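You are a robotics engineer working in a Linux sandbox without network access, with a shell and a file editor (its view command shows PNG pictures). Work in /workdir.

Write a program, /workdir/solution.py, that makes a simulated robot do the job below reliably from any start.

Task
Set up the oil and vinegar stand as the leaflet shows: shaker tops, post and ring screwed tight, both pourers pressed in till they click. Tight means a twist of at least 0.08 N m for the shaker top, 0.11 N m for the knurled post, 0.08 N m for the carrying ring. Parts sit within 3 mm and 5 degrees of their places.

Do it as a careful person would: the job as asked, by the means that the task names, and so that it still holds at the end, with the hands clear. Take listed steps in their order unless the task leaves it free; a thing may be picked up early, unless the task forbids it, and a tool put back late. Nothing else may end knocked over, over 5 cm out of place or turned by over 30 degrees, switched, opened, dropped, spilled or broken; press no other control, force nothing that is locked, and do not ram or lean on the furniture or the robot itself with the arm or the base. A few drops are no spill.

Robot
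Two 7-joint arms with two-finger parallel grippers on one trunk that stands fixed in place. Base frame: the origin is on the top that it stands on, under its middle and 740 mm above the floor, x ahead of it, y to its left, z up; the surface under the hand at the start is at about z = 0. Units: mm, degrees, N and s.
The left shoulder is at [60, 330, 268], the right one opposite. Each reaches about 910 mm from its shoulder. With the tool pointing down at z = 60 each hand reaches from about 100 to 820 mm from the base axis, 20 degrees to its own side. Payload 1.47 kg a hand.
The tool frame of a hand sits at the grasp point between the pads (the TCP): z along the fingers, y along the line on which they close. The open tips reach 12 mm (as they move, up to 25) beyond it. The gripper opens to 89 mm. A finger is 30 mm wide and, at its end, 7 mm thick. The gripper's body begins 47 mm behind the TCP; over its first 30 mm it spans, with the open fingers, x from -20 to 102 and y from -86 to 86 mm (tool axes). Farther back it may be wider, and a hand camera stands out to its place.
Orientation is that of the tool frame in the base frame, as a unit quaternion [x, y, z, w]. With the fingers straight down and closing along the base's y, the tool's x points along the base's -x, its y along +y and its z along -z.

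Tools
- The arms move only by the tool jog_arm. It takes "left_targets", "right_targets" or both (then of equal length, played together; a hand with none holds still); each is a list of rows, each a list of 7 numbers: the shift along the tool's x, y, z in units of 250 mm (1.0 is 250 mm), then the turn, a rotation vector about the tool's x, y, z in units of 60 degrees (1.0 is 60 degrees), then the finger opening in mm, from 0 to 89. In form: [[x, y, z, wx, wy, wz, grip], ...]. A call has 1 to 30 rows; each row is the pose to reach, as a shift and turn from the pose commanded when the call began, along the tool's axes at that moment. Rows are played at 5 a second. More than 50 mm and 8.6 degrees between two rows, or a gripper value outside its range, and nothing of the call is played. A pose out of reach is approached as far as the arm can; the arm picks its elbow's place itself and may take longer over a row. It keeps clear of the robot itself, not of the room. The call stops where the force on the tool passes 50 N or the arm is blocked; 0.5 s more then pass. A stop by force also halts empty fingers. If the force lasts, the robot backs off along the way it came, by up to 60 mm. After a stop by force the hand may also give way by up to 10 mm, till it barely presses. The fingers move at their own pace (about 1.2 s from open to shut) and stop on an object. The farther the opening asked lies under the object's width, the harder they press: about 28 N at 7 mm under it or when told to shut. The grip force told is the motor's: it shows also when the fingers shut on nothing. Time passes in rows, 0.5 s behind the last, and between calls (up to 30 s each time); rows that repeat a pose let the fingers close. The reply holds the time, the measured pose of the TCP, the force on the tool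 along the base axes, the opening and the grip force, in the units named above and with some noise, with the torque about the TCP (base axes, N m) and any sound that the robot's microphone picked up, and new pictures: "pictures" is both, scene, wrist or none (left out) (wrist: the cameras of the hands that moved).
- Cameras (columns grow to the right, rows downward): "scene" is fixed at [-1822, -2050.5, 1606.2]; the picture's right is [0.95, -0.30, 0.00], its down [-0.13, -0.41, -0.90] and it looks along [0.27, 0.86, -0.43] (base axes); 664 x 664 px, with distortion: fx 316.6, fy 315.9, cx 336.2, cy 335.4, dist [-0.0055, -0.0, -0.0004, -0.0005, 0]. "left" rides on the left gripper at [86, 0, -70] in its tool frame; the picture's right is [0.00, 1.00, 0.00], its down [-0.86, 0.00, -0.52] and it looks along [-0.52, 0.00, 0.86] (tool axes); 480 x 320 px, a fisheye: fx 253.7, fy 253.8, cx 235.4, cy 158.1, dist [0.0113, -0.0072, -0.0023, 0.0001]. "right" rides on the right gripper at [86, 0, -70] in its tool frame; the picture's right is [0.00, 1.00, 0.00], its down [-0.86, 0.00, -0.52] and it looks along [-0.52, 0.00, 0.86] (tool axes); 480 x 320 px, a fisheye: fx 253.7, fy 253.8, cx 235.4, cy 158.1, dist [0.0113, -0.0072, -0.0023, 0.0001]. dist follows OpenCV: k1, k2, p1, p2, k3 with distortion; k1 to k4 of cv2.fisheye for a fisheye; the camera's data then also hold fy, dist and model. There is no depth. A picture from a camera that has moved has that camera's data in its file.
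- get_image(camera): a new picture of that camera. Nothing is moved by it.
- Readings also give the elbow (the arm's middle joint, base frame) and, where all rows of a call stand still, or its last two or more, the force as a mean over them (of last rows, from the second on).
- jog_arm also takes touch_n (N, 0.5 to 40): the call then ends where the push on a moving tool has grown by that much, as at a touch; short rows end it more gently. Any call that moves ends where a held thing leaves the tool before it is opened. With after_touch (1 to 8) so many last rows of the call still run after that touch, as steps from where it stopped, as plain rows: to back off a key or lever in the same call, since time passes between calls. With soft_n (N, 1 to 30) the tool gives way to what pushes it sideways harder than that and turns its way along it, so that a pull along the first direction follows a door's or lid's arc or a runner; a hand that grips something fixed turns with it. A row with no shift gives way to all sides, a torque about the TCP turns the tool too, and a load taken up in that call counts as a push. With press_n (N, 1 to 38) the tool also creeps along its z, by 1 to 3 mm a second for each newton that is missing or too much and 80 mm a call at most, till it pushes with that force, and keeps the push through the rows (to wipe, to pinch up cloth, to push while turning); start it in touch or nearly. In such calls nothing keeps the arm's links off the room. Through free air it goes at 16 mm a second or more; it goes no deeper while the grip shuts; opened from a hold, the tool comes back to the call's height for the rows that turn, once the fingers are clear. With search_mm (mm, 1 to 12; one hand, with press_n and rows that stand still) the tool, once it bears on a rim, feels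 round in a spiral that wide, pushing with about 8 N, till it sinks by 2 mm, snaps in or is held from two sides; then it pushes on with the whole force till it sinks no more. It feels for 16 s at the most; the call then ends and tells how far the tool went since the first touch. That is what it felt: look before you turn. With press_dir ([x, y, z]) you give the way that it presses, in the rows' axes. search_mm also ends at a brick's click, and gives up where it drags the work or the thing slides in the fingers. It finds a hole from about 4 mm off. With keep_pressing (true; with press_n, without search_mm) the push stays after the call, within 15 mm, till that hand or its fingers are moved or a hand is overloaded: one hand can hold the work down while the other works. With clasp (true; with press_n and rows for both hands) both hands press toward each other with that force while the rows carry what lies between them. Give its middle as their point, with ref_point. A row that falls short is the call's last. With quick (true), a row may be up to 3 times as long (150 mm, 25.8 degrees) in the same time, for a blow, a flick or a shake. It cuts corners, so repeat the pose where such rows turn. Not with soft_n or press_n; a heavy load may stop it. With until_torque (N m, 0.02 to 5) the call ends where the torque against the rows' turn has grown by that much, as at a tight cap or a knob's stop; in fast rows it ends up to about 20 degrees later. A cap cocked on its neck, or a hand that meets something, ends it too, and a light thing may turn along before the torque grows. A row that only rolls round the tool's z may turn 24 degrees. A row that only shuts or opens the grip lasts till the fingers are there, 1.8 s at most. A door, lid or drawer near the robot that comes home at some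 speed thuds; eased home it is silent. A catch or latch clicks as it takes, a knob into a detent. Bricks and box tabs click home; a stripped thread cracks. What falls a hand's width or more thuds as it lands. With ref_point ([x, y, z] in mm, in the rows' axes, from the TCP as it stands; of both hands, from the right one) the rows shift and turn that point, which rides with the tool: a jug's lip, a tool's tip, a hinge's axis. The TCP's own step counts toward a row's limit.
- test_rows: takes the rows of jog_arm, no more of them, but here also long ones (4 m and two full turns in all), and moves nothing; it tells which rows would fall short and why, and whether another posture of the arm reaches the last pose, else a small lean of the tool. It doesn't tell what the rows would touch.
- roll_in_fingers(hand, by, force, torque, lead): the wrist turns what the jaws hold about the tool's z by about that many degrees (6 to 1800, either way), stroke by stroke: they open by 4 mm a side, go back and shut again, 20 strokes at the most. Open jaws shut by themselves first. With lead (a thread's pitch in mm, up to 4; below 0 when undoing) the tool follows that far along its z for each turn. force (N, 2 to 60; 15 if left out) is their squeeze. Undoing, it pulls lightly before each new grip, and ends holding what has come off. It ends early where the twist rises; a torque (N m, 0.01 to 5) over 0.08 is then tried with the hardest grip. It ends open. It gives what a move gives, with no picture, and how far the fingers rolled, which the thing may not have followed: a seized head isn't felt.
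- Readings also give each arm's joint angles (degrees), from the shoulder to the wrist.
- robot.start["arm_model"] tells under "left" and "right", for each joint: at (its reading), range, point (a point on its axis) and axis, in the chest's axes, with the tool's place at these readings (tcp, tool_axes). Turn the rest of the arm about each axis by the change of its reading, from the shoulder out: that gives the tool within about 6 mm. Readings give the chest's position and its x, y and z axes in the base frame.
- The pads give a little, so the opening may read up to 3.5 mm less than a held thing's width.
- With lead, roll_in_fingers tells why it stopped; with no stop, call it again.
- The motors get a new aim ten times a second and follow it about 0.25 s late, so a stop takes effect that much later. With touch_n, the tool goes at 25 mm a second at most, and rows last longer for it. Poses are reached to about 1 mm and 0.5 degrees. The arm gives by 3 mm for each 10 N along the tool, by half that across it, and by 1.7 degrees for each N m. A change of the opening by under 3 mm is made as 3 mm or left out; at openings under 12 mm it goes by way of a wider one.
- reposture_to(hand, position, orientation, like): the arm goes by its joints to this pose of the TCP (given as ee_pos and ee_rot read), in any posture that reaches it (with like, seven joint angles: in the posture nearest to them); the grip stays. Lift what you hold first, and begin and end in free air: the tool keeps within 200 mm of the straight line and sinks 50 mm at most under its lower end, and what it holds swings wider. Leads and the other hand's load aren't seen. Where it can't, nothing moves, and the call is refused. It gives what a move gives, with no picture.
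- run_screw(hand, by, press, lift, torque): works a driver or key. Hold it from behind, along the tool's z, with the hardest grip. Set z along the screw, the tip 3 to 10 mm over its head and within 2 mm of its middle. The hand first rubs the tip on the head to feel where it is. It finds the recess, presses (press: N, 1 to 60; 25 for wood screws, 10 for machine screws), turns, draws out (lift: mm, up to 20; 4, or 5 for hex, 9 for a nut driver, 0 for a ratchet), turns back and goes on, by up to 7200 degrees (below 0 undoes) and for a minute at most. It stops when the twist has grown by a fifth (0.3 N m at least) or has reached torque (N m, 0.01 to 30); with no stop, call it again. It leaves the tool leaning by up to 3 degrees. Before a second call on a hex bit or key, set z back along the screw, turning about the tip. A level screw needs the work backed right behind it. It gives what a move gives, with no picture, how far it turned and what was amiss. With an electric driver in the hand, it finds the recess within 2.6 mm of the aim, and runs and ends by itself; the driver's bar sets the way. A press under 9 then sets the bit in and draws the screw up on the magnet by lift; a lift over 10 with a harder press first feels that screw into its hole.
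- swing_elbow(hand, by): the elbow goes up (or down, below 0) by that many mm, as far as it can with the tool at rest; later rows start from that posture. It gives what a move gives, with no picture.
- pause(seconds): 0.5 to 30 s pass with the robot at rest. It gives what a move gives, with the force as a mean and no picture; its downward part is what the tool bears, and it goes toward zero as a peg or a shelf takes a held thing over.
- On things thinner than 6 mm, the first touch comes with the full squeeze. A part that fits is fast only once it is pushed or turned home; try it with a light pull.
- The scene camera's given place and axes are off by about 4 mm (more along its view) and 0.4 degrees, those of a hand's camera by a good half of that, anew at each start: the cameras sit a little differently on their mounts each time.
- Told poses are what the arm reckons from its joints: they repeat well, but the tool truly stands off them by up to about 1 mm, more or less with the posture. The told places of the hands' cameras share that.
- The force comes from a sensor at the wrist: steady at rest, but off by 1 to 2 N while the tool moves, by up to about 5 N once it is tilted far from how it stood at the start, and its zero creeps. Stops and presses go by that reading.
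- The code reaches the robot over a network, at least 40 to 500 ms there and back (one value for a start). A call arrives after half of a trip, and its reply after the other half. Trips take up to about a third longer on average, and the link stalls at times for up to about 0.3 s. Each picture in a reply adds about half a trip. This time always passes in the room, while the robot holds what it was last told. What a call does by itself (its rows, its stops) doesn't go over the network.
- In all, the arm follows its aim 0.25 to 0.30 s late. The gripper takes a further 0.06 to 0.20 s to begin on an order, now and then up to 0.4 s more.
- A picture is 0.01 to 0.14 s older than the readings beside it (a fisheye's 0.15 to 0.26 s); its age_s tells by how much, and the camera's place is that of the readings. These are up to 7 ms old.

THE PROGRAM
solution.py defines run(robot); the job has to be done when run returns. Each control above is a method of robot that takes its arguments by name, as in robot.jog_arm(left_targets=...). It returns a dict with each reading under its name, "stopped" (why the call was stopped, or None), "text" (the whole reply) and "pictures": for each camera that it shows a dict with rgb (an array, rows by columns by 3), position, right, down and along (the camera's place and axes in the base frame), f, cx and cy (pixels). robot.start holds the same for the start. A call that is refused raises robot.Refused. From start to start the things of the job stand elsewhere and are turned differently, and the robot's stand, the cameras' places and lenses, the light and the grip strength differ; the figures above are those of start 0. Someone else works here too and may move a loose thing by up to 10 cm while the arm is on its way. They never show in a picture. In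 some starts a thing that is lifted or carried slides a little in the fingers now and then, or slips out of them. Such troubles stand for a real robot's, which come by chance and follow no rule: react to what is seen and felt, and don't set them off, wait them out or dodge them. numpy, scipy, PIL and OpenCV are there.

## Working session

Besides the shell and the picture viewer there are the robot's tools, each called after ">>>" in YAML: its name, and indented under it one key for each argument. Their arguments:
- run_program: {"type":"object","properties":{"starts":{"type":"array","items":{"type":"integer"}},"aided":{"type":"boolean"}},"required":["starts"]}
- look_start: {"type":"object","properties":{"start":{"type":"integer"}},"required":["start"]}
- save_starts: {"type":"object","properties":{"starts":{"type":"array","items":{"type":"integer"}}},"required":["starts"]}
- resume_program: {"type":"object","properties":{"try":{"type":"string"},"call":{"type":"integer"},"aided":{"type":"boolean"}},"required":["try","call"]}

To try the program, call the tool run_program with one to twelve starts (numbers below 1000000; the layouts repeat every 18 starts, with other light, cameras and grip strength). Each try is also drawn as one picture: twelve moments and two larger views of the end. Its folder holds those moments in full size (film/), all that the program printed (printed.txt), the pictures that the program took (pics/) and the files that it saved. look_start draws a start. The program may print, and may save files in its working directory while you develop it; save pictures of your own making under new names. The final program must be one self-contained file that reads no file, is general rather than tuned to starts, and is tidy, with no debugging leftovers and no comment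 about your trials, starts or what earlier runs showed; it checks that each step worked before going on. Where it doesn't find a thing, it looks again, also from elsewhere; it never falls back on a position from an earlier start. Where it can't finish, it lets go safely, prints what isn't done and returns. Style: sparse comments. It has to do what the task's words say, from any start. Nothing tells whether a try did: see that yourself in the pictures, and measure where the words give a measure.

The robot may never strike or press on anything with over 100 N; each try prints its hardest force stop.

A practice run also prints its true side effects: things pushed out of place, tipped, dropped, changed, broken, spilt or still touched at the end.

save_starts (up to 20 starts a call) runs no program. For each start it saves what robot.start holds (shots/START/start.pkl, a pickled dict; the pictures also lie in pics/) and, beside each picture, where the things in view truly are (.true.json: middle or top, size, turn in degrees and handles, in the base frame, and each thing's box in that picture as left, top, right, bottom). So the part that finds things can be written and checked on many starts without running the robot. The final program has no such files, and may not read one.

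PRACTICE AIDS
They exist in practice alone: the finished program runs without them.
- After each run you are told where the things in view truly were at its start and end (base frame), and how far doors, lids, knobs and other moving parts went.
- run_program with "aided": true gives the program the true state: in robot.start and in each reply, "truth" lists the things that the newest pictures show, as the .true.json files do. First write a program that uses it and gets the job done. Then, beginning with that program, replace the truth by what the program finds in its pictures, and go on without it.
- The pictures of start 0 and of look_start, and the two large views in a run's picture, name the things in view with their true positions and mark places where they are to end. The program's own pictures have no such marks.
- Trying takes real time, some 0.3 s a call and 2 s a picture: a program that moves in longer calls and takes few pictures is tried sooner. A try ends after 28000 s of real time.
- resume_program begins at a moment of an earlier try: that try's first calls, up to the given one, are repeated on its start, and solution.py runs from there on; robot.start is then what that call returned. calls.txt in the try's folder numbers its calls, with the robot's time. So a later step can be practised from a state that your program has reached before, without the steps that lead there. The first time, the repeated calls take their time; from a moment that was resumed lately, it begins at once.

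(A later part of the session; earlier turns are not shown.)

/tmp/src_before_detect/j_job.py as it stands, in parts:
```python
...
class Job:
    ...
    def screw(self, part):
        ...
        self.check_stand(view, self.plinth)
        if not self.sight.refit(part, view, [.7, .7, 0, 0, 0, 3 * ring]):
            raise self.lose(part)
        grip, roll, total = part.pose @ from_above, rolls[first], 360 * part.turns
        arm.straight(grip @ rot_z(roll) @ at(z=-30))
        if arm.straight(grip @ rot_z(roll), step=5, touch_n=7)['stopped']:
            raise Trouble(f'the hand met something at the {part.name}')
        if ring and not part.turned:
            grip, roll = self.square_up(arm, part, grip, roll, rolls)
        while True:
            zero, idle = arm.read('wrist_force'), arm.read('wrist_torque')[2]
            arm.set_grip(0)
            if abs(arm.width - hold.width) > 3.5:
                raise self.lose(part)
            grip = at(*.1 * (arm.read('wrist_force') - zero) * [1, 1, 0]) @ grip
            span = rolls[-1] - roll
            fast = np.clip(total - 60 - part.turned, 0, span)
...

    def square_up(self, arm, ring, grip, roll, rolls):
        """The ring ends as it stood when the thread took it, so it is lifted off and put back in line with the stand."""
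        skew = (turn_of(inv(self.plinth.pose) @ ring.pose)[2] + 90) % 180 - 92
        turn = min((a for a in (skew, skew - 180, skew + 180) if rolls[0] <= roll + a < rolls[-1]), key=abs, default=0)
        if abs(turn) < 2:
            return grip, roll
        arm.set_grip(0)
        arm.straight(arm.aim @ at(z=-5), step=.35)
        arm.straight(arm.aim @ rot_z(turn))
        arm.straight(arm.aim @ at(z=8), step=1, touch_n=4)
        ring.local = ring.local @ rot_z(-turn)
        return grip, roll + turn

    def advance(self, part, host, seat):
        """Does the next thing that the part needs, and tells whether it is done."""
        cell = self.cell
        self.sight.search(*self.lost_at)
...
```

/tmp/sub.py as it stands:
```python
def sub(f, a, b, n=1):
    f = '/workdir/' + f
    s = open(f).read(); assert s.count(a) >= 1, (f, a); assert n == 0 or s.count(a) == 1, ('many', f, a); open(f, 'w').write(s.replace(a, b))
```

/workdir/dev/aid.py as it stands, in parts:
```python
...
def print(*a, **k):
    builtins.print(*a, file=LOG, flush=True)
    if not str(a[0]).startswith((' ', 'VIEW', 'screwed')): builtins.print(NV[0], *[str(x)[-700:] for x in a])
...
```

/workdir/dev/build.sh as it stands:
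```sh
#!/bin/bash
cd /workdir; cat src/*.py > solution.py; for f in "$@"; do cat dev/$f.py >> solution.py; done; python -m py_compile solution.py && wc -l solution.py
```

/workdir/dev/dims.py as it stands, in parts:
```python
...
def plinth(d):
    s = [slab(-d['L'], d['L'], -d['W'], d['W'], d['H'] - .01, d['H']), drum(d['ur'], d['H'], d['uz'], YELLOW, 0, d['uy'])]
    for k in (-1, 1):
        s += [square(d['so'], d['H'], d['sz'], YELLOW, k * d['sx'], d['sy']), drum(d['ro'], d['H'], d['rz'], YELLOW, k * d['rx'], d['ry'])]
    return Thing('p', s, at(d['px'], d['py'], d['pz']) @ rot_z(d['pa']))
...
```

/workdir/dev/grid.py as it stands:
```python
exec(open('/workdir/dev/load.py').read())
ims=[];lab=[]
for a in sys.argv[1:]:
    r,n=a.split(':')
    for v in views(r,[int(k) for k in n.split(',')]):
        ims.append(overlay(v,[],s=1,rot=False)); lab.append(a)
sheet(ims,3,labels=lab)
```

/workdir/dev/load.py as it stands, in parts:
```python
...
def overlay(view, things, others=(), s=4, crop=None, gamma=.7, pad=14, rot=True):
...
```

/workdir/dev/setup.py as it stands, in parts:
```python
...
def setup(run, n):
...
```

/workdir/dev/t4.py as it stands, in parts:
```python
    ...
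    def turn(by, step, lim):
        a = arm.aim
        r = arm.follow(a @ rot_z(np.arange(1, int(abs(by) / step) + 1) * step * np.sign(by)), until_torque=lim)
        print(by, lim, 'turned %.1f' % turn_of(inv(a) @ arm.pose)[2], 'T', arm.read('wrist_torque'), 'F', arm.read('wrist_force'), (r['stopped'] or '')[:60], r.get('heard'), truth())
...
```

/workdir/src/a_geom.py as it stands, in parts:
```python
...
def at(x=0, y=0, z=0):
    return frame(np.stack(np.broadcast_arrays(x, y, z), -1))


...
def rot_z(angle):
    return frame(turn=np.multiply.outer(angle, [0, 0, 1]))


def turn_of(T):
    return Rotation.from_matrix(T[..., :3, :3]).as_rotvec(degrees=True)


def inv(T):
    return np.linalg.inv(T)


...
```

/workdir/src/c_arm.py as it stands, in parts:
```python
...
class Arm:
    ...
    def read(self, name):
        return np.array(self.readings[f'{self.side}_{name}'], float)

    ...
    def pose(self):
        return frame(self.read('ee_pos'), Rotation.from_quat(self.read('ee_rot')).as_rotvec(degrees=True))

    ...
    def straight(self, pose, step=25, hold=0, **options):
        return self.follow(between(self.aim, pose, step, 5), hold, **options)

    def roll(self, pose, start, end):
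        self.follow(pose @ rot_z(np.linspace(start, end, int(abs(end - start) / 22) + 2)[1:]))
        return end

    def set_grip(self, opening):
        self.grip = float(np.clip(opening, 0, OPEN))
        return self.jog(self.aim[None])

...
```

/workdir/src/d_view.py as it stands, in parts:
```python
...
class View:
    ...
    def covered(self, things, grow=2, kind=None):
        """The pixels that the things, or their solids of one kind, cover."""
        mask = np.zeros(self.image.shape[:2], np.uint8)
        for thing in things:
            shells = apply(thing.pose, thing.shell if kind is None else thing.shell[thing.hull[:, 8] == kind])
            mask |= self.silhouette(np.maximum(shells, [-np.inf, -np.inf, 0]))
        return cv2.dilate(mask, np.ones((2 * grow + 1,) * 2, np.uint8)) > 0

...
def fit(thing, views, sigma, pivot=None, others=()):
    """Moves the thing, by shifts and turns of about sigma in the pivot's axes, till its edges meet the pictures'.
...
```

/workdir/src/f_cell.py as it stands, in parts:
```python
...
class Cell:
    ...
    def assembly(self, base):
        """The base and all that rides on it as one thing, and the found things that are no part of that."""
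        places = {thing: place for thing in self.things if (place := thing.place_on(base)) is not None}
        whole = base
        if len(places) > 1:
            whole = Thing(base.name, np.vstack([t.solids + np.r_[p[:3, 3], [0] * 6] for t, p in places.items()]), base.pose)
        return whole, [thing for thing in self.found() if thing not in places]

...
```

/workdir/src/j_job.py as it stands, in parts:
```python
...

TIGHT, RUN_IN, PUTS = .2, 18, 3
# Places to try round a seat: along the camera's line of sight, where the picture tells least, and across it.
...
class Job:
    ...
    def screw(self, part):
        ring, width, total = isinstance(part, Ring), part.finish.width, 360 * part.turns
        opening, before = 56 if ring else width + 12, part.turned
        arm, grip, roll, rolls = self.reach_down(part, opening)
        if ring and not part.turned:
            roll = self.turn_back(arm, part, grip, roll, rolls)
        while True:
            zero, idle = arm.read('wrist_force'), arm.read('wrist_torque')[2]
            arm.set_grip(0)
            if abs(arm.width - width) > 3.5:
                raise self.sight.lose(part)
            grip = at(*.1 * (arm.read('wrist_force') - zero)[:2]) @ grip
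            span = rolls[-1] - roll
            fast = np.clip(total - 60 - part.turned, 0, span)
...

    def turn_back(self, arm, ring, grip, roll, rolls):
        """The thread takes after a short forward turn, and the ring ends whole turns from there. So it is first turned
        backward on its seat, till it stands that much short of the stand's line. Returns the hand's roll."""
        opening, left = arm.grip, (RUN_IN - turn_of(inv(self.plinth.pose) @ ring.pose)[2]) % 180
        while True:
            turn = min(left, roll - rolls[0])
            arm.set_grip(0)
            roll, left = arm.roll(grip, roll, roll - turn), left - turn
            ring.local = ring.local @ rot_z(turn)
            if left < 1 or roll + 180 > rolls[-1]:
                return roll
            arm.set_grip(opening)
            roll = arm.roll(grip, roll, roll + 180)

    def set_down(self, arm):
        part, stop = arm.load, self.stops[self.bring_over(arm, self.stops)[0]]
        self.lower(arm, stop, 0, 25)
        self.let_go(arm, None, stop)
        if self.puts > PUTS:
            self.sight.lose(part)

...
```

```bash
cd /workdir && python - <<'E'
exec(open('/tmp/sub.py').read())
s=open('src/j_job.py').read()
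a=s.index("    def turn_back("); b=s.index("    def set_down(")
s=s[:a]+'''    def square_up(self, arm, ring, grip, roll, rolls):
        """The ring ends a little past whole turns from where its thread takes, and the thread takes anew only after a
        forward turn. So the ring is eased up and turned forward into line with the stand. Returns the hand's roll."""
        in_line = roll + (turn_of(inv(self.plinth.pose) @ ring.pose)[2] - 3) % 180 + np.array([-180, 0, 180])
        in_line = in_line[(in_line >= rolls[0] + RUN_IN) & (in_line < rolls[-1])]
        if not len(in_line):
            return roll
        goal, raised = in_line[np.abs(in_line - roll).argmin()], grip @ at(z=-3.4)
        arm.set_grip(0)
        arm.straight(raised, step=.35)
        arm.roll(raised, arm.roll(raised, roll, goal - RUN_IN), goal)
        arm.straight(grip @ rot_z(goal) @ at(z=.4), step=.7)
        ring.local = ring.local @ rot_z(roll - goal)
        return goal

'''+s[b:]
open('src/j_job.py','w').write(s)
sub('src/j_job.py', "roll = self.turn_back(arm, part, grip, roll, rolls)", "roll = self.square_up(arm, part, grip, roll, rolls)")
sub('src/j_job.py', "TIGHT, RUN_IN, PUTS = .2, 18, 3", "TIGHT, RUN_IN, PUTS = .2, 24, 3")
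E
dev/build.sh aid
```

```text
1809 solution.py
```

>>> run_program:
  starts: [70,71,72,73,74,75]
  aided: true

```text
start 70: the program did not end by itself; ended at 27166 s after 19307 calls; force stops 0; side effects: none; picture: runs/054_start70/film.png
truly, at the start (base frame, mm): salt shaker middle [804.0, -127.0, 29.0], turned 159.0 degrees; pepper shaker middle [750.0, -2.0, 29.0], turned -121.0 degrees; oil bottle middle [574.0, 184.0, 58.0], turned 34.0 degrees; vinegar bottle middle [631.0, -97.0, 58.0], turned -83.0 degrees; shaker top middle [506.0, 138.0, 9.0], turned 175.0 degrees; shaker top middle [285.0, -181.0, 9.0], turned -39.0 degrees; knurled post middle [269.0, -56.0, 75.0], turned -179.0 degrees; carrying ring middle [529.0, -140.0, 7.0], turned 77.0 degrees; pourer middle [252.0, 78.0, 11.0], turned -40.0 degrees; pourer middle [443.0, -174.0, 11.0], turned -1.0 degrees; marble plinth middle [450.0, -5.0, 20.0], turned -180.0 degrees; leaflet middle [559.0, -319.0, 133.0], turned 179.0 degrees; fittings block middle [209.0, -57.0, 10.0], turned -179.0 degrees
truly, at the end (base frame, mm): salt shaker middle [495.0, 31.0, 49.0], turned 92.0 degrees; pepper shaker middle [405.0, 32.0, 49.0], turned 0.0 degrees; oil bottle middle [574.0, 184.0, 58.0], turned 34.0 degrees; vinegar bottle middle [631.0, -97.0, 58.0], turned -83.0 degrees; shaker top middle [495.0, 31.0, 77.0], turned 7.0 degrees; shaker top middle [405.0, 32.0, 77.0], turned 148.0 degrees; knurled post middle [450.0, -17.0, 90.0], turned -53.0 degrees; carrying ring middle [449.0, -17.0, 183.0], turned 159.0 degrees; pourer middle [252.0, 78.0, 11.0], turned -40.0 degrees; pourer middle [443.0, -174.0, 11.0], turned -1.0 degrees; marble plinth middle [450.0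, -5.0, 20.0], turned 180.0 degrees; fittings block middle [209.0, -57.0, 10.0], turned -179.0 degrees; leaflet middle [559.0, -319.0, 133.0], turned 179.0 degrees
5 BAD FIND pepper shaker 0.69 [740.  -19.7  29. ] truth [750.0, -2.0, 29.0] -121.0 0 err [-10.  -17.7  -0. ]
29 lose plinth in check_stand [448.8  -5.3  20.1] truth [450.0, -5.0, 20.0] 180.0 0 err [-1.2 -0.3  0.1]
29 the plinth is not where it was
49 not found: plinth
69 not found: plinth
89 not found: plinth
101 reposture_to was refused: it found no way there; nothing moved
120 reposture_to was refused: it found no way there; nothing moved
129 reposture_to was refused: it found no way there; nothing moved
149 not found: plinth
151 reposture_to was refused: it found no way there; nothing moved
171 not found: plinth
184 reposture_to was refused: it found no way there; nothing moved
195 lose carrying ring in screw [449.4 -16.9 181.8] truth [450.0, -17.0, 183.0] -16.0 0 err [-0.6  0.1 -1.2]
195 the carrying ring is not where it was
197 refound carrying ring 2 0.83 [450.4 -16.3 181.4] 0.0 truth [450.0, -17.0, 183.0] -16.0 0 err [ 0.4  0.7 -1.6]
198 jog_arm was refused: row 1 steps farther than a row can; nothing moved

start 71: the simulator could not run this start; take another

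start 72: the program ran to its end; ended at 923 s after 544 calls; force stops 0; side effects: none; picture: runs/054_start72/film.png
truly, at the start (base frame, mm): salt shaker middle [272.0, 148.0, 29.0], turned -31.0 degrees; pepper shaker middle [229.0, -221.0, 29.0], turned 173.0 degrees; oil bottle middle [418.0, 136.0, 58.0], turned -130.0 degrees; vinegar bottle middle [150.0, 120.0, 58.0], turned -165.0 degrees; shaker top middle [257.0, -326.0, 9.0], turned 134.0 degrees; shaker top middle [179.0, -341.0, 9.0], turned -79.0 degrees; knurled post middle [368.0, -246.0, 75.0], turned -91.0 degrees; carrying ring middle [440.0, -21.0, 7.0], turned -56.0 degrees; pourer middle [67.0, -185.0, 11.0], turned -88.0 degrees; pourer middle [124.0, -161.0, 11.0], turned 48.0 degrees; fittings block middle [367.0, -306.0, 10.0], turned -91.0 degrees; marble plinth middle [305.0, -50.0, 20.0], turned -90.0 degrees; leaflet middle [635.0, -140.0, 133.0], turned -100.0 degrees
truly, at the end (base frame, mm): salt shaker middle [270.0, -5.0, 49.0], turned 1.0 degrees; pepper shaker middle [271.0, -94.0, 49.0], turned -178.0 degrees; oil bottle middle [336.0, 9.0, 78.0], turned -175.0 degrees; vinegar bottle middle [337.0, -106.0, 78.0], turned 95.0 degrees; shaker top middle [270.0, -5.0, 77.0], turned -65.0 degrees; shaker top middle [271.0, -94.0, 77.0], turned 79.0 degrees; knurled post middle [319.0, -48.0, 90.0], turned -48.0 degrees; carrying ring middle [319.0, -48.0, 179.0], turned 49.0 degrees; pourer middle [337.0, -106.0, 151.0], turned -75.0 degrees; pourer middle [336.0, 9.0, 151.0], turned 14.0 degrees
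30 jog_arm was refused: row 1 steps farther than a row can; nothing moved
31 jog_arm was refused: row 1 steps farther than a row can; nothing moved
32 jog_arm was refused: row 1 steps farther than a row can; nothing moved
33 jog_arm was refused: row 1 steps farther than a row can; nothing moved
34 jog_arm was refused: row 1 steps farther than a row can; nothing moved
35 jog_arm was refused: row 1 steps farther than a row can; nothing moved
36 jog_arm was refused: row 1 steps farther than a row can; nothing moved
37 jog_arm was refused: row 1 steps farther than a row can; nothing moved
38 jog_arm was refused: row 1 steps farther than a row can; nothing moved
59 The stand is set up.
59 cpu 41.155756783

start 73: the program ran to its end; ended at 824 s after 474 calls; force stops 0; side effects: none; picture: runs/054_start73/film.png
truly, at the start (base frame, mm): salt shaker middle [241.0, 56.0, 29.0], turned -151.0 degrees; pepper shaker middle [199.0, 108.0, 29.0], turned -60.0 degrees; oil bottle middle [27.0, 148.0, 58.0], turned -20.0 degrees; vinegar bottle middle [143.0, 48.0, 58.0], turned -103.0 degrees; shaker top middle [366.0, -253.0, 9.0], turned -34.0 degrees; shaker top middle [669.0, -63.0, 9.0], turned 92.0 degrees; knurled post middle [495.0, -181.0, 75.0], turned -54.0 degrees; carrying ring middle [208.0, -196.0, 7.0], turned -142.0 degrees; pourer middle [430.0, -17.0, 11.0], turned -145.0 degrees; pourer middle [395.0, -336.0, 11.0], turned 12.0 degrees; leaflet middle [474.0, 191.0, 133.0], turned -51.0 degrees; fittings block middle [530.0, -229.0, 10.0], turned -54.0 degrees; marble plinth middle [322.0, -102.0, 20.0], turned -45.0 degrees
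truly, at the end (base frame, mm): salt shaker middle [264.0, -96.0, 49.0], turned -134.0 degrees; pepper shaker middle [329.0, -160.0, 49.0], turned -45.0 degrees; oil bottle middle [302.0, -40.0, 78.0], turned -73.0 degrees; vinegar bottle middle [385.0, -121.0, 78.0], turned 48.0 degrees; shaker top middle [264.0, -96.0, 77.0], turned 108.0 degrees; shaker top middle [329.0, -160.0, 77.0], turned -9.0 degrees; knurled post middle [330.0, -94.0, 90.0], turned -47.0 degrees; carrying ring middle [330.0, -94.0, 179.0], turned -136.0 degrees; pourer middle [302.0, -40.0, 151.0], turned 90.0 degrees; pourer middle [385.0, -121.0, 151.0], turned -29.0 degrees; leaflet middle [474.0, 191.0, 133.0], turned -51.0 degrees
30 out of reach
30 out of reach
31 lose carrying ring in reach_down [330.3 -93.9 181.8] truth [298.0, -341.0, 7.0] -99.0 98 err [ 32.3 247.1 174.8]
31 the carrying ring is not where it was
34 refound carrying ring 3 0.89 [ 297.6 -342.     6.7] 98.0 truth [298.0, -341.0, 7.0] -99.0 98 err [-0.4 -1.  -0.3]
38 out of reach
38 out of reach
39 lose carrying ring in reach_down [330.3 -94.6 181.8] truth [330.0, -94.0, 183.0] 74.0 0 err [ 0.3 -0.6 -1.2]
39 the carrying ring is not where it was
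41 refound carrying ring 2 0.93 [329.5 -94.4 182.2] 0.0 truth [330.0, -94.0, 183.0] 74.0 0 err [-0.5 -0.4 -0.8]
60 The stand is set up.
60 cpu 47.143061073

start 74: the program did not end by itself; ended at 26784 s after 20424 calls; force stops 0; side effects: ladoxydo handle is still touched; picture: runs/054_start74/film.png
truly, at the start (base frame, mm): salt shaker middle [464.0, -150.0, 29.0], turned -47.0 degrees; pepper shaker middle [757.0, 68.0, 29.0], turned -20.0 degrees; oil bottle middle [603.0, 94.0, 58.0], turned 79.0 degrees; vinegar bottle middle [772.0, -163.0, 58.0], turned 92.0 degrees; shaker top middle [320.0, 112.0, 9.0], turned 26.0 degrees; knurled post middle [267.0, -93.0, 75.0], turned -172.0 degrees; carrying ring middle [488.0, 142.0, 7.0], turned 97.0 degrees; pourer middle [287.0, -6.0, 11.0], turned 161.0 degrees; pourer middle [232.0, 11.0, 11.0], turned 95.0 degrees; leaflet middle [516.0, -363.0, 133.0], turned -178.0 degrees; marble plinth middle [450.0, -5.0, 20.0], turned -180.0 degrees; fittings block middle [208.0, -101.0, 10.0], turned -172.0 degrees
truly, at the end (base frame, mm): salt shaker middle [495.0, 31.0, 49.0], turned 0.0 degrees; pepper shaker middle [405.0, 31.0, 49.0], turned -90.0 degrees; oil bottle middle [603.0, 94.0, 58.0], turned 79.0 degrees; vinegar bottle middle [772.0, -163.0, 58.0], turned 92.0 degrees; shaker top middle [495.0, 31.0, 77.0], turned 174.0 degrees; shaker top middle [405.0, 31.0, 77.0], turned 87.0 degrees; knurled post middle [450.0, -17.0, 92.0], turned 113.0 degrees; carrying ring middle [450.0, -17.0, 185.0], turned 24.0 degrees; pourer middle [287.0, -6.0, 11.0], turned 161.0 degrees; pourer middle [232.0, 11.0, 11.0], turned 95.0 degrees; marble plinth middle [450.0,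 -5.0, 20.0], turned 180.0 degrees; fittings block middle [208.0, -101.0, 10.0], turned -172.0 degrees; leaflet middle [516.0, -363.0, 133.0], turned -178.0 degrees
6 lose salt shaker in look [ 465.8 -150.2   29. ] truth [413.0, -225.0, 29.0] -45.0 0 err [52.8 74.8 -0. ]
33 jog_arm was refused: row 1 steps farther than a row can; nothing moved
33 out of reach
34 lose carrying ring in reach_down [451.4 -16.2 181.8] truth [450.0, -17.0, 183.0] -116.0 0 err [ 1.4  0.8 -1.2]
34 the carrying ring is not where it was
36 refound carrying ring 2 0.84 [450.7 -16.5 181.5] 0.0 truth [450.0, -17.0, 183.0] -116.0 0 err [ 0.7  0.5 -1.5]
37 out of reach
38 lose carrying ring in reach_down [451.5 -15.3 181.7] truth [450.0, -17.0, 184.0] -1.0 0 err [ 1.5  1.7 -2.3]
38 the carrying ring is not where it was
40 refound carrying ring 2 0.91 [451.2 -16.8 181.3] 0.0 truth [450.0, -17.0, 184.0] -1.0 0 err [ 1.2  0.2 -2.7]
41 jog_arm was refused: row 1 steps farther than a row can; nothing moved
42 jog_arm was refused: row 1 steps farther than a row can; nothing moved
42 out of reach
43 lose carrying ring in reach_down [451.2 -16.5 181.8] truth [450.0, -17.0, 184.0] 50.0 0 err [ 1.2  0.5 -2.2]
43 the carrying ring is not where it was
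45 refound carrying ring 2 0.7 [450.7 -17.  184.1] 1.0 truth [450.0, -17.0, 184.0] 50.0 0 err [ 0.7 -0.   0.1]
46 out of reach
47 jog_arm was refused: row 1 steps farther than a row can; nothing moved

start 75: the program ran to its end; ended at 629 s after 404 calls; force stops 0; side effects: none; picture: runs/054_start75/film.png
truly, at the start (base frame, mm): salt shaker middle [440.0, -34.0, 29.0], turned 135.0 degrees; pepper shaker middle [413.0, 78.0, 29.0], turned 157.0 degrees; oil bottle middle [339.0, 270.0, 58.0], turned 158.0 degrees; vinegar bottle middle [395.0, 381.0, 58.0], turned -55.0 degrees; shaker top middle [126.0, -165.0, 9.0], turned -25.0 degrees; shaker top middle [212.0, -271.0, 9.0], turned -120.0 degrees; knurled post middle [358.0, -142.0, 75.0], turned -94.0 degrees; carrying ring middle [172.0, -12.0, 7.0], turned 73.0 degrees; pourer middle [542.0, -191.0, 11.0], turned -102.0 degrees; pourer middle [210.0, -130.0, 11.0], turned 128.0 degrees; fittings block middle [353.0, -202.0, 10.0], turned -94.0 degrees; marble plinth middle [305.0, 50.0, 20.0], turned -90.0 degrees; leaflet middle [636.0, 133.0, 133.0], turned -92.0 degrees
truly, at the end (base frame, mm): salt shaker middle [269.0, 95.0, 49.0], turned 89.0 degrees; pepper shaker middle [269.0, 5.0, 49.0], turned 90.0 degrees; oil bottle middle [336.0, 107.0, 78.0], turned -119.0 degrees; vinegar bottle middle [336.0, -8.0, 78.0], turned -118.0 degrees; shaker top middle [269.0, 95.0, 77.0], turned -169.0 degrees; shaker top middle [269.0, 5.0, 77.0], turned 29.0 degrees; knurled post middle [317.0, 50.0, 90.0], turned -76.0 degrees; carrying ring middle [317.0, 50.0, 179.0], turned 91.0 degrees; pourer middle [336.0, -8.0, 151.0], turned -31.0 degrees; pourer middle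 [336.0, 107.0, 151.0], turned 62.0 degrees
15 lose shaker top in pick [ 126.5 -165.2    8.3] truth [126.0, -165.0, 9.0] -25.0 0 err [ 0.5 -0.2 -0.7]
15 the shaker top is not where it was
17 refound shaker top 2 0.9 [ 52.4 -97.8   8.3] 0.0 truth [52.0, -98.0, 9.0] -24.0 0 err [ 0.4  0.2 -0.7]
54 The stand is set up.
54 cpu 37.42942135
```

```bash
cd /workdir; cp dev/solution_v12.py solution.py; tail -8 runs/054_start70/log.txt | cut -c1-230; echo; tail -8 runs/054_start74/log.txt | cut -c1-230; ls runs/054_start71 2>/dev/null | head -3; free -m
```

```text
  27155 l jog1  [451.7 -18.2 211.1] q [  36   11    6  106   -1   63 -158] w 56.5 F [-0.5  2.   3.6] Tz -0.08  
  27156 l jog1  [451.7 -18.1 211.1] q [  36   11    6  106   -1   63 -158] w 56.5 F [-0.6  2.1  3.5] Tz -0.08  
  27158 l jog1  [451.7 -18.1 210.9] q [  36   11    6  106   -1   63 -159] w 6.7 F [-0.6  2.1  3.6] Tz -0.09  
  27159 l jog1 {'until_torque': 0.2} [451.7 -18.2 210.9] q [  36   11    6  106   -1   63 -158] w 6.7 F [-0.6  2.1  3.7] Tz -0.09  
  27160 l jog1  [451.7 -18.2 210.9] q [  36   11    6  106   -1   63 -159] w 56.1 F [-0.6  2.1  3.5] Tz -0.09  
  27162 l jog1  [451.7 -18.2 210.9] q [  36   11    6  106   -1   63 -159] w 56.1 F [-0.6  2.   3.5] Tz -0.09  
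  27163 l jog1  [451.7 -18.2 210.8] q [  36   11    6  106   -1   63 -159] w 6.7 F [-0.6  2.2  3.6] Tz -0.09  
  27164 l jog1 {'until_torque': 0.2} [451.7 -18.2 210.8] q [  36   11    6  106   -1   63 -159] w 6.7 F [-0.6  2.3  3.6] Tz -0.08  

  26773 r jog1  [450.1 -16.7 209.9] q [ 25   7  14 112  -2  62  17] w 6.7 F [ 0.2 -1.5  0.9] Tz 0.07  
  26774 r jog1 {'until_torque': 0.2} [450.1 -16.7 209.9] q [ 25   7  14 112  -2  62  17] w 6.7 F [ 0.2 -1.5  0.8] Tz 0.06  
  26776 r jog1  [449.9 -16.8 209.9] q [ 25   7  14 112  -2  62  17] w 55.7 F [ 0.1 -1.1  1. ] Tz 0.06  
  26777 r jog1  [449.9 -16.7 209.9] q [ 25   7  14 112  -2  62  17] w 55.7 F [ 0.  -1.1  0.9] Tz 0.06  
  26778 r jog1  [449.9 -16.5 210.9] q [ 25   7  14 112  -2  62  17] w 6.7 F [-0.1 -1.3  0.9] Tz 0.06  
  26779 r jog1 {'until_torque': 0.2} [449.9 -16.5 210.9] q [ 25   7  14 112  -2  62  17] w 6.7 F [ 0.  -1.3  0.9] Tz 0.06  
  26781 r jog1  [449.9 -16.5 210.8] q [ 25   7  14 112  -2  62  17] w 55.7 F [-0.1 -1.2  1. ] Tz 0.06  
  26782 r jog1  [449.9 -16.5 210.8] q [ 25   7  14 112  -2  62  17] w 55.7 F [ 0.  -1.2  1. ] Tz 0.06  
               total        used        free      shared  buff/cache   available
Mem:            3984         350        3551          13         319        3634
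Swap:              0           0           0
```

```bash
cd /workdir && f=runs/054_start70/log.txt; n=$(grep -n "^VIEW 28 " $f | cut -d: -f1); sed -n "$((n)),$((n+30))p" $f | cut -c1-200; echo ...; n=$(grep -n "^VIEW 198 " $f | cut -d: -f1); sed -n "$((n)),$((n+36))p" $f | cut -c1-200; grep -n "found plinth\|found" $f | sed -n 12,30p | cut -c1-200
```

```text
VIEW 28 pick left cpu 23
    fit plinth 0.89 moved [-2.3  0.7  0. ] [0.  0.  0.1] truth [450.0, -5.0, 20.0] 180.0 0 err [-1.2 -0.3 59.5]
    fit leaflet 1.0 moved [-2.4 -2.4  0. ] [0.  0.  1.2] truth [559.0, -319.0, 133.0] 179.0 0 err [-0.2 -1.5  0. ]
    fit pourer 0.78 moved [-0.2  0.3  0. ] [-0.  -0.   0.5] truth [443.0, -174.0, 11.0] -1.0 90 err [ 0.6 -1.2  0. ]
    fit carrying ring 0.85 moved [-1.3  0.7  0. ] [-0.  -0.  -0.3] truth [529.0, -140.0, 7.0] 77.0 98 err [-0.9 -0.6 -0.3]
  343 l jog1  [ 531.1 -140.9   70.5] q [44 49  1 71 -1 60 33] w 66.4 F [ 0.2  0.1 -0.4] Tz 0.01  
  346 l jog9 {'touch_n': 7} [ 531.3 -140.8   25.5] q [44 53  1 72 -1 55 33] w 66.4 F [-0.1 -0.3 -0.2] Tz 0.00  
  348 l jog1  [ 531.3 -140.7   25.7] q [44 53  1 72 -1 55 33] w 40.7 F [0.1 0.  0.1] Tz 0.01  
  350 l jog7  [ 531.2 -140.8   50.9] q [44 50  1 72 -1 58 33] w 40.7 F [-0.2 -0.4 -1. ] Tz 0.00  
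  351 l rep  [ 531.  -140.8   89.2] q [44 47  1 70 -1 62 33] w 40.7 F [-0.5  0.2 -0.7] Tz 0.01  
  353 l rep  [ 494.2 -103.8  123.5] q [ 33  42   2  77  29  74 -16] w 40.7 F [ 1.1  1.1 -0.2] Tz 0.02  
  355 l rep  [491.4 -98.9 222. ] q [ 23  35   3  85  60  84 -65] w 40.7 F [2.5 0.9 0. ] Tz -0.21  
  358 l rep  [448.6   1.8 212.8] q [   9   20    3  135  104   91 -156] w 40.7 F [ 2.3  0.  -0.1] Tz -0.35  
VIEW 29 bring_over left cpu 24
    fit carrying ring 0.89 moved [-0.1  0.4  0.5] [ 0.1 -0.2 -0. ] truth [448.0, -17.0, 214.0] 0.0 1 err [ 0.4  0.  -1.1]
    fit plinth 0.4 moved [ 1.6 -5.5  0. ] [ 0.   0.  -0.2] truth [450.0, -5.0, 20.0] 180.0 0 err [ 0.4 -5.7 59.8]
    fit plinth 0.4 moved [ 1.7 -5.5  0.1] [ 0.   0.  -0.2] truth [450.0, -5.0, 20.0] 180.0 0 err [ 0.5 -5.8 59.8]
lose plinth in check_stand [448.8  -5.3  20.1] truth [450.0, -5.0, 20.0] 180.0 0 err [-1.2 -0.3  0.1]
the plinth is not where it was
  365 l rep  [460.4 162.8 279.4] q [ -13   14    0  130   80  107 -144] w 40.7 F [ 2.3  0.1 -0.1] Tz -0.35  
VIEW 30 search left cpu 24
  368 l rep  [460.6 212.9 314.1] q [ -17   10   -4  129   78  111 -140] w 40.7 F [ 2.2 -0.3 -0.1] Tz -0.34  
VIEW 31 search left cpu 25
  372 l rep  [483.3 265.6 287. ] q [ -24   28    0  107   66  122 -140] w 40.7 F [2.6 0.6 0.1] Tz -0.36  
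VIEW 32 search left cpu 26
  376 l rep  [623.1 170.9 296.8] q [ -12   41    2   86   83  109 -127] w 40.7 F [2.4 0.  0. ] Tz -0.36  
VIEW 33 search left cpu 27
  380 l rep  [583.  215.4 304.2] q [ -14   47    0   75   75  125 -124] w 40.7 F [3.  0.9 0. ] Tz -0.37  
VIEW 34 search left cpu 27
  384 l rep  [550.9 215.6 287.6] q [ -14   46    0   78   70  128 -128] w 40.7 F [2.9 0.8 0.1] Tz -0.33  
VIEW 35 search left cpu 28
...
VIEW 198 reach_down left cpu 182
    fit plinth 0.84 moved [ 1.4 -0.  -0.1] [ 0.   0.  -0.2] truth [450.0, -5.0, 20.0] 180.0 0 err [ 0.8  0.3 65.9]
    fit carrying ring 0.75 moved [ 0.2 -0.3  0. ] [ 0.   0.  -0.9] truth [450.0, -17.0, 183.0] -16.0 0 err [ 1.  -0.1 -1.1]
  1255 l jog1  [451.1 -17.1 255.6] q [  40    9    1  101    0   70 -154] w 55.6 F [-0.4 -0.3 -0.7] Tz -0.01  
  1258 l jog9 {'touch_n': 7} [450.8 -17.2 210.7] q [  40   11    2  106    0   63 -154] w 55.6 F [-0.2 -0.4 -0.3] Tz 0.00  
  1260 l jog1  [450.8 -17.3 210.9] q [  40   11    1  106    0   63 -154] w 6.7 F [-0.3 -0.8 -0.3] Tz 0.01  
  1266 l jog26  [450.7 -17.  212.6] q [ 47  11  -6 106   1  63 -29] w 6.7 F [-0.4 -0.3 -1. ] Tz 0.00  
  1269 l jog11  [450.6 -16.9 214. ] q [ 50  11  -9 106   2  64  24] w 6.7 F [-0.3  0.  -1.3] Tz -0.01  
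  REFUSED jog_arm [ 50.  11.  -9. 106.   2.  64.  24.] [] []
screwed carrying ring 0
jog_arm was refused: row 1 steps farther than a row can; nothing moved
  1272 l jog1  [450.6 -16.9 213.8] q [ 50  11  -9 106   2  64  24] w 18.5 F [ 0.  -0.1 -0.9] Tz -0.01  
  1273 l jog2  [451.  -17.4 253.9] q [ 49  10  -8 101   2  70  24] w 18.5 F [-0.3 -0.1 -0.6] Tz 0.00  
  1276 l jog1  [451.  -17.5 253.9] q [ 49  10  -8 101   2  70  24] w 56.5 F [-0.5 -0.1 -0.7] Tz 0.00  
  1279 l rep  [450.6 -17.  261.9] q [ 42   9  -1 100   0  71 -64] w 56.1 F [-0.2 -0.1 -0.9] Tz -0.01  
  1282 l rep  [450.7 -17.1 270.4] q [  36    9    7   99   -1   72 -154] w 56.5 F [-0.2 -0.3 -0.7] Tz -0.01  
VIEW 199 reach_down left cpu 183
    fit plinth 0.84 moved [-0.1 -0.  -0.1] [0.  0.  0.1] truth [450.0, -5.0, 20.0] 180.0 0 err [ 0.7  0.3 65.9]
    fit carrying ring 0.75 moved [0.1 0.  0. ] [0.  0.  1.7] truth [450.0, -17.0, 183.0] 166.0 0 err [ 0.7  0.1 -1.1]
  1284 l jog1  [450.2 -16.8 256. ] q [  36    9    7  101   -1   70 -152] w 56.5 F [ 0.  -0.1 -0.6] Tz 0.00  
  1287 l jog9 {'touch_n': 7} [450.8 -16.8 210.9] q [  40   11    2  106    0   63 -152] w 56.1 F [-0.5 -0.1 -0.6] Tz -0.01  
  1289 l jog1  [450.6 -17.  210.7] q [  40   11    2  106    0   63 -152] w 6.7 F [-0.7 -0.5 -0.6] Tz -0.01  
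  1290 l jog1 {'until_torque': 0.2} [450.7 -17.  210.7] q [  40   11    2  106   -1   63 -158] w 6.7 F [ 0.  -0.5 -0.6] Tz -0.01  
  1291 l jog1  [450.8 -16.9 210.6] q [  40   11    2  107   -1   63 -158] w 55.6 F [ 0.2 -0.1 -0.5] Tz -0.01  
  1292 l jog1  [450.8 -16.9 210.6] q [  40   11    2  107   -1   63 -158] w 55.6 F [ 0.  -0.1 -0.4] Tz -0.01  
  1294 l jog1  [450.8 -17.  210.4] q [  40   11    2  107   -1   62 -158] w 6.7 F [ 0.  -0.4 -0.6] Tz 0.00  
  1295 l jog1 {'until_torque': 0.2} [450.8 -17.  210.4] q [  40   11    2  107   -1   62 -158] w 6.7 F [-0.1 -0.5 -0.5] Tz -0.01  
  1297 l jog1  [451.  -16.9 210.4] q [  40   11    2  107   -1   62 -158] w 56.5 F [ 0.2  0.1 -0.5] Tz -0.01  
  1298 l jog1  [451.  -16.8 210.4] q [  40   11    2  107   -1   62 -158] w 56.5 F [ 0.1 -0.1 -0.5] Tz -0.01  
  1300 l jog1  [451.  -16.8 210.1] q [  40   11    2  107    0   62 -158] w 6.7 F [-0.2 -0.5 -0.5] Tz -0.01  
  1301 l jog1 {'until_torque': 0.2} [451.  -16.8 210.1] q [  40   11    2  107    0   62 -158] w 6.7 F [-0.2 -0.5 -0.4] Tz -0.01  
  1303 l jog1  [451.2 -16.6 210.1] q [  39   11    2  107    0   62 -158] w 55.6 F [-0.3  0.  -0.7] Tz -0.01  
  1304 l jog1  [451.3 -16.6 210.2] q [  39   11    2  107    0   62 -158] w 55.6 F [-0.2  0.  -0.9] Tz -0.01  
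  1306 l jog1  [451.3 -17.  210.9] q [  39   11    2  107    0   62 -158] w 6.7 F [-0.7 -0.7 -0.5] Tz -0.02  
  1307 l jog1 {'until_torque': 0.2} [451.3 -17.  210.9] q [  39   11    2  107    0   62 -158] w 6.7 F [-0.7 -0.9 -0.6] Tz -0.02  
  1308 l jog1  [450.8 -17.5 210.9] q [  39   11    2  107    0   62 -158] w 55.6 F [-0.5 -0.3 -0.5] Tz -0.02  
  1309 l jog1  [450.8 -17.5 210.9] q [  39   11    2  107    0   62 -158] w 55.6 F [-0.4 -0.3 -0.5] Tz -0.02  
38:  found shaker top 5 0.92 [506.9 136.2   8.3] 0.0 truth [506.0, 138.0, 9.0] 175.0 0 err [ 0.9 -1.8 -0.7]
39:  found shaker top 5 0.82 [ 285.1 -181.4    8.4] 0.0 truth [285.0, -181.0, 9.0] -39.0 0 err [ 0.1 -0.4 -0.6]
317:not found: plinth
364:not found: plinth
411:not found: plinth
438:reposture_to was refused: it found no way there; nothing moved
484:reposture_to was refused: it found no way there; nothing moved
511:reposture_to was refused: it found no way there; nothing moved
571:not found: plinth
578:reposture_to was refused: it found no way there; nothing moved
627:not found: plinth
660:reposture_to was refused: it found no way there; nothing moved
679:  found plinth 20 0.84 [448.4  -4.1  20.1] 0.0 truth [450.0, -5.0, 20.0] 180.0 0 err [-1.6  0.9  0.1]
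715:refound carrying ring 2 0.83 [450.4 -16.3 181.4] 0.0 truth [450.0, -17.0, 183.0] -16.0 0 err [ 0.4  0.7 -1.6]
```

```bash
cd /workdir && export OMP_NUM_THREADS=1; cat dev/setup.py; python dev/grid.py 054_start70:29,30,31,32,33,36,40,45,60
```

```text
exec(open('/workdir/dev/restudy.py').read().split("if __name__")[0])
def setup(run, n):
    job = job_for(int(run.split('start')[-1])); cell = job.cell
    v = views(run, [n])[0]
    for t, (_, P, h) in zip(cell.things, v.d['things']): t.pose = P
    for t, (_, P, h) in zip(cell.things, v.d['things']):
        if h not in (None, 'left', 'right') and P is not None: t.ride_on(t.base)
    cell.set_table(cell.things[0].pose)
    return job, v
```

View /tmp/m.png

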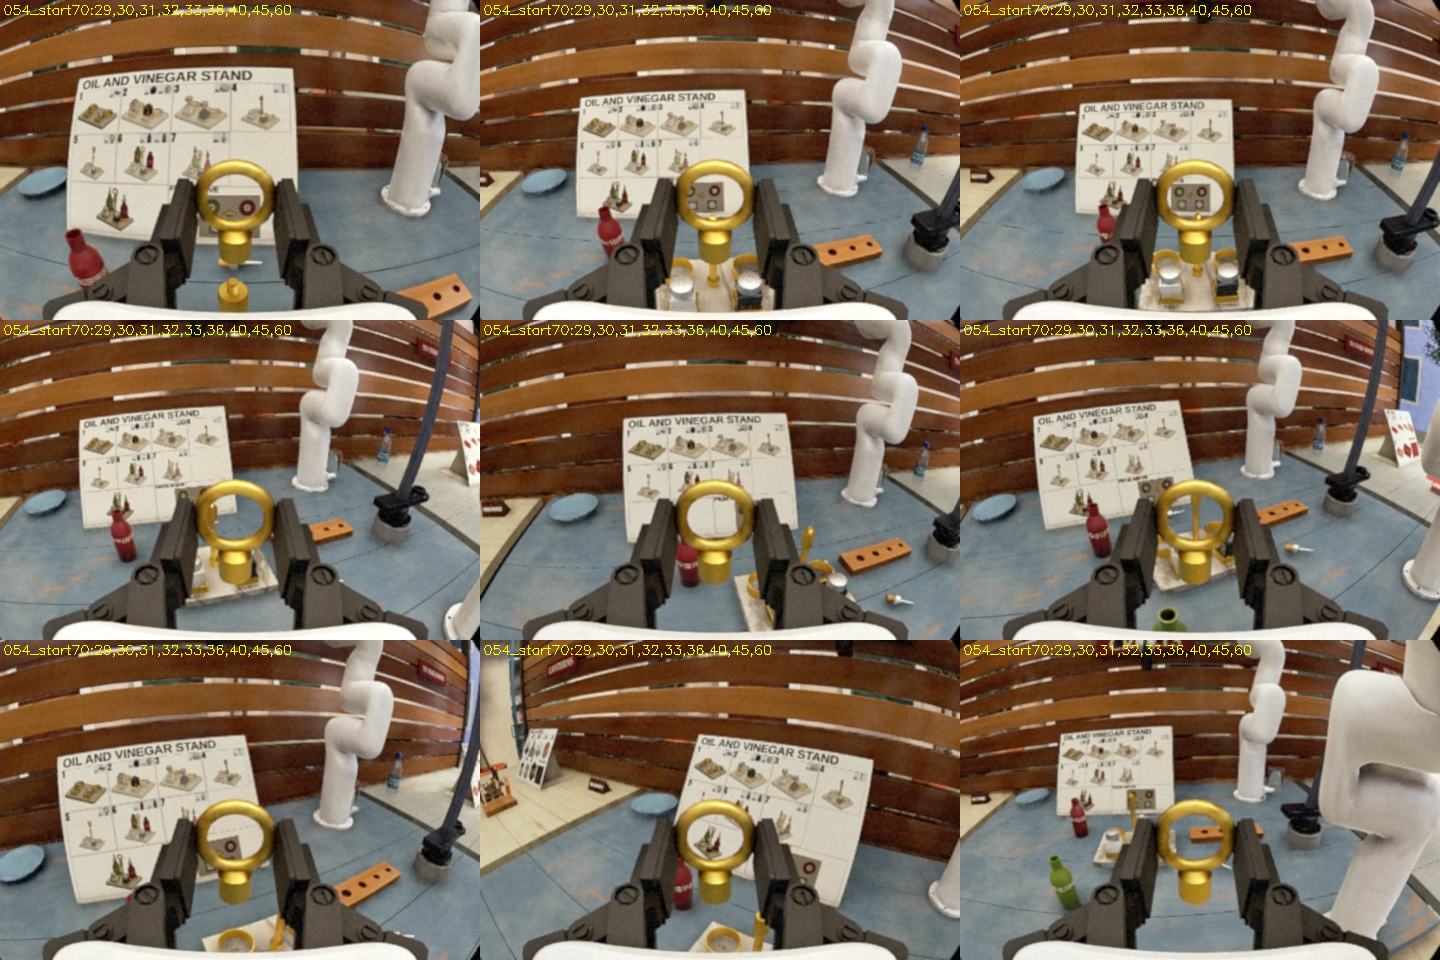

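```bash
cd /workdir && export OMP_NUM_THREADS=1; cat > /tmp/t1.py <<'E'
exec(open('/workdir/dev/setup.py').read())
job,v=setup('054_start70',29); cell=job.cell
whole,others=cell.assembly(job.plinth)
im=overlay(v,[whole],others,s=3,rot=False)
m=cv2.resize(v.covered(v.blockers[:1],0).astype(np.uint8),None,fx=3,fy=3,interpolation=0)
cs,_=cv2.findContours(m,cv2.RETR_LIST,1); cv2.drawContours(im,cs,-1,(255,0,255),1)
print(fit(whole,[v],[3,3,.3,0,0,2],others=others), whole.pose[:3,3])
im2=overlay(v,[whole],others,s=3,rot=False)
cv2.imwrite('/tmp/m.png',np.vstack([im[600:],im2[600:]]))
print(v.d['tcp'], inv(v.d['tcp'])@v.pose)
E
python /tmp/t1.py; grep -h -A2 "bring_over" runs/0[45]*/log.txt | grep -A1 "fit carrying" | grep "fit plinth" | awk '{print $3}' | sort -n | head -12 | tr '\n' ' '
```

```text
0.4083333333333334 [450.38 -10.87  -0.16]
[[ -0.    -1.     0.   448.6 ]
 [  0.14  -0.    -0.99   1.5 ]
 [  0.99  -0.     0.14 212.9 ]
 [  0.     0.     0.     1.  ]] [[  0.    -0.85  -0.52  84.17]
 [  1.     0.     0.     0.45]
 [ -0.    -0.52   0.85 -73.16]
 [  0.     0.     0.     1.  ]]
0.4 0.68 0.74 0.75 0.75 0.75 0.75 0.76 0.77 0.77 0.78 0.78 
```

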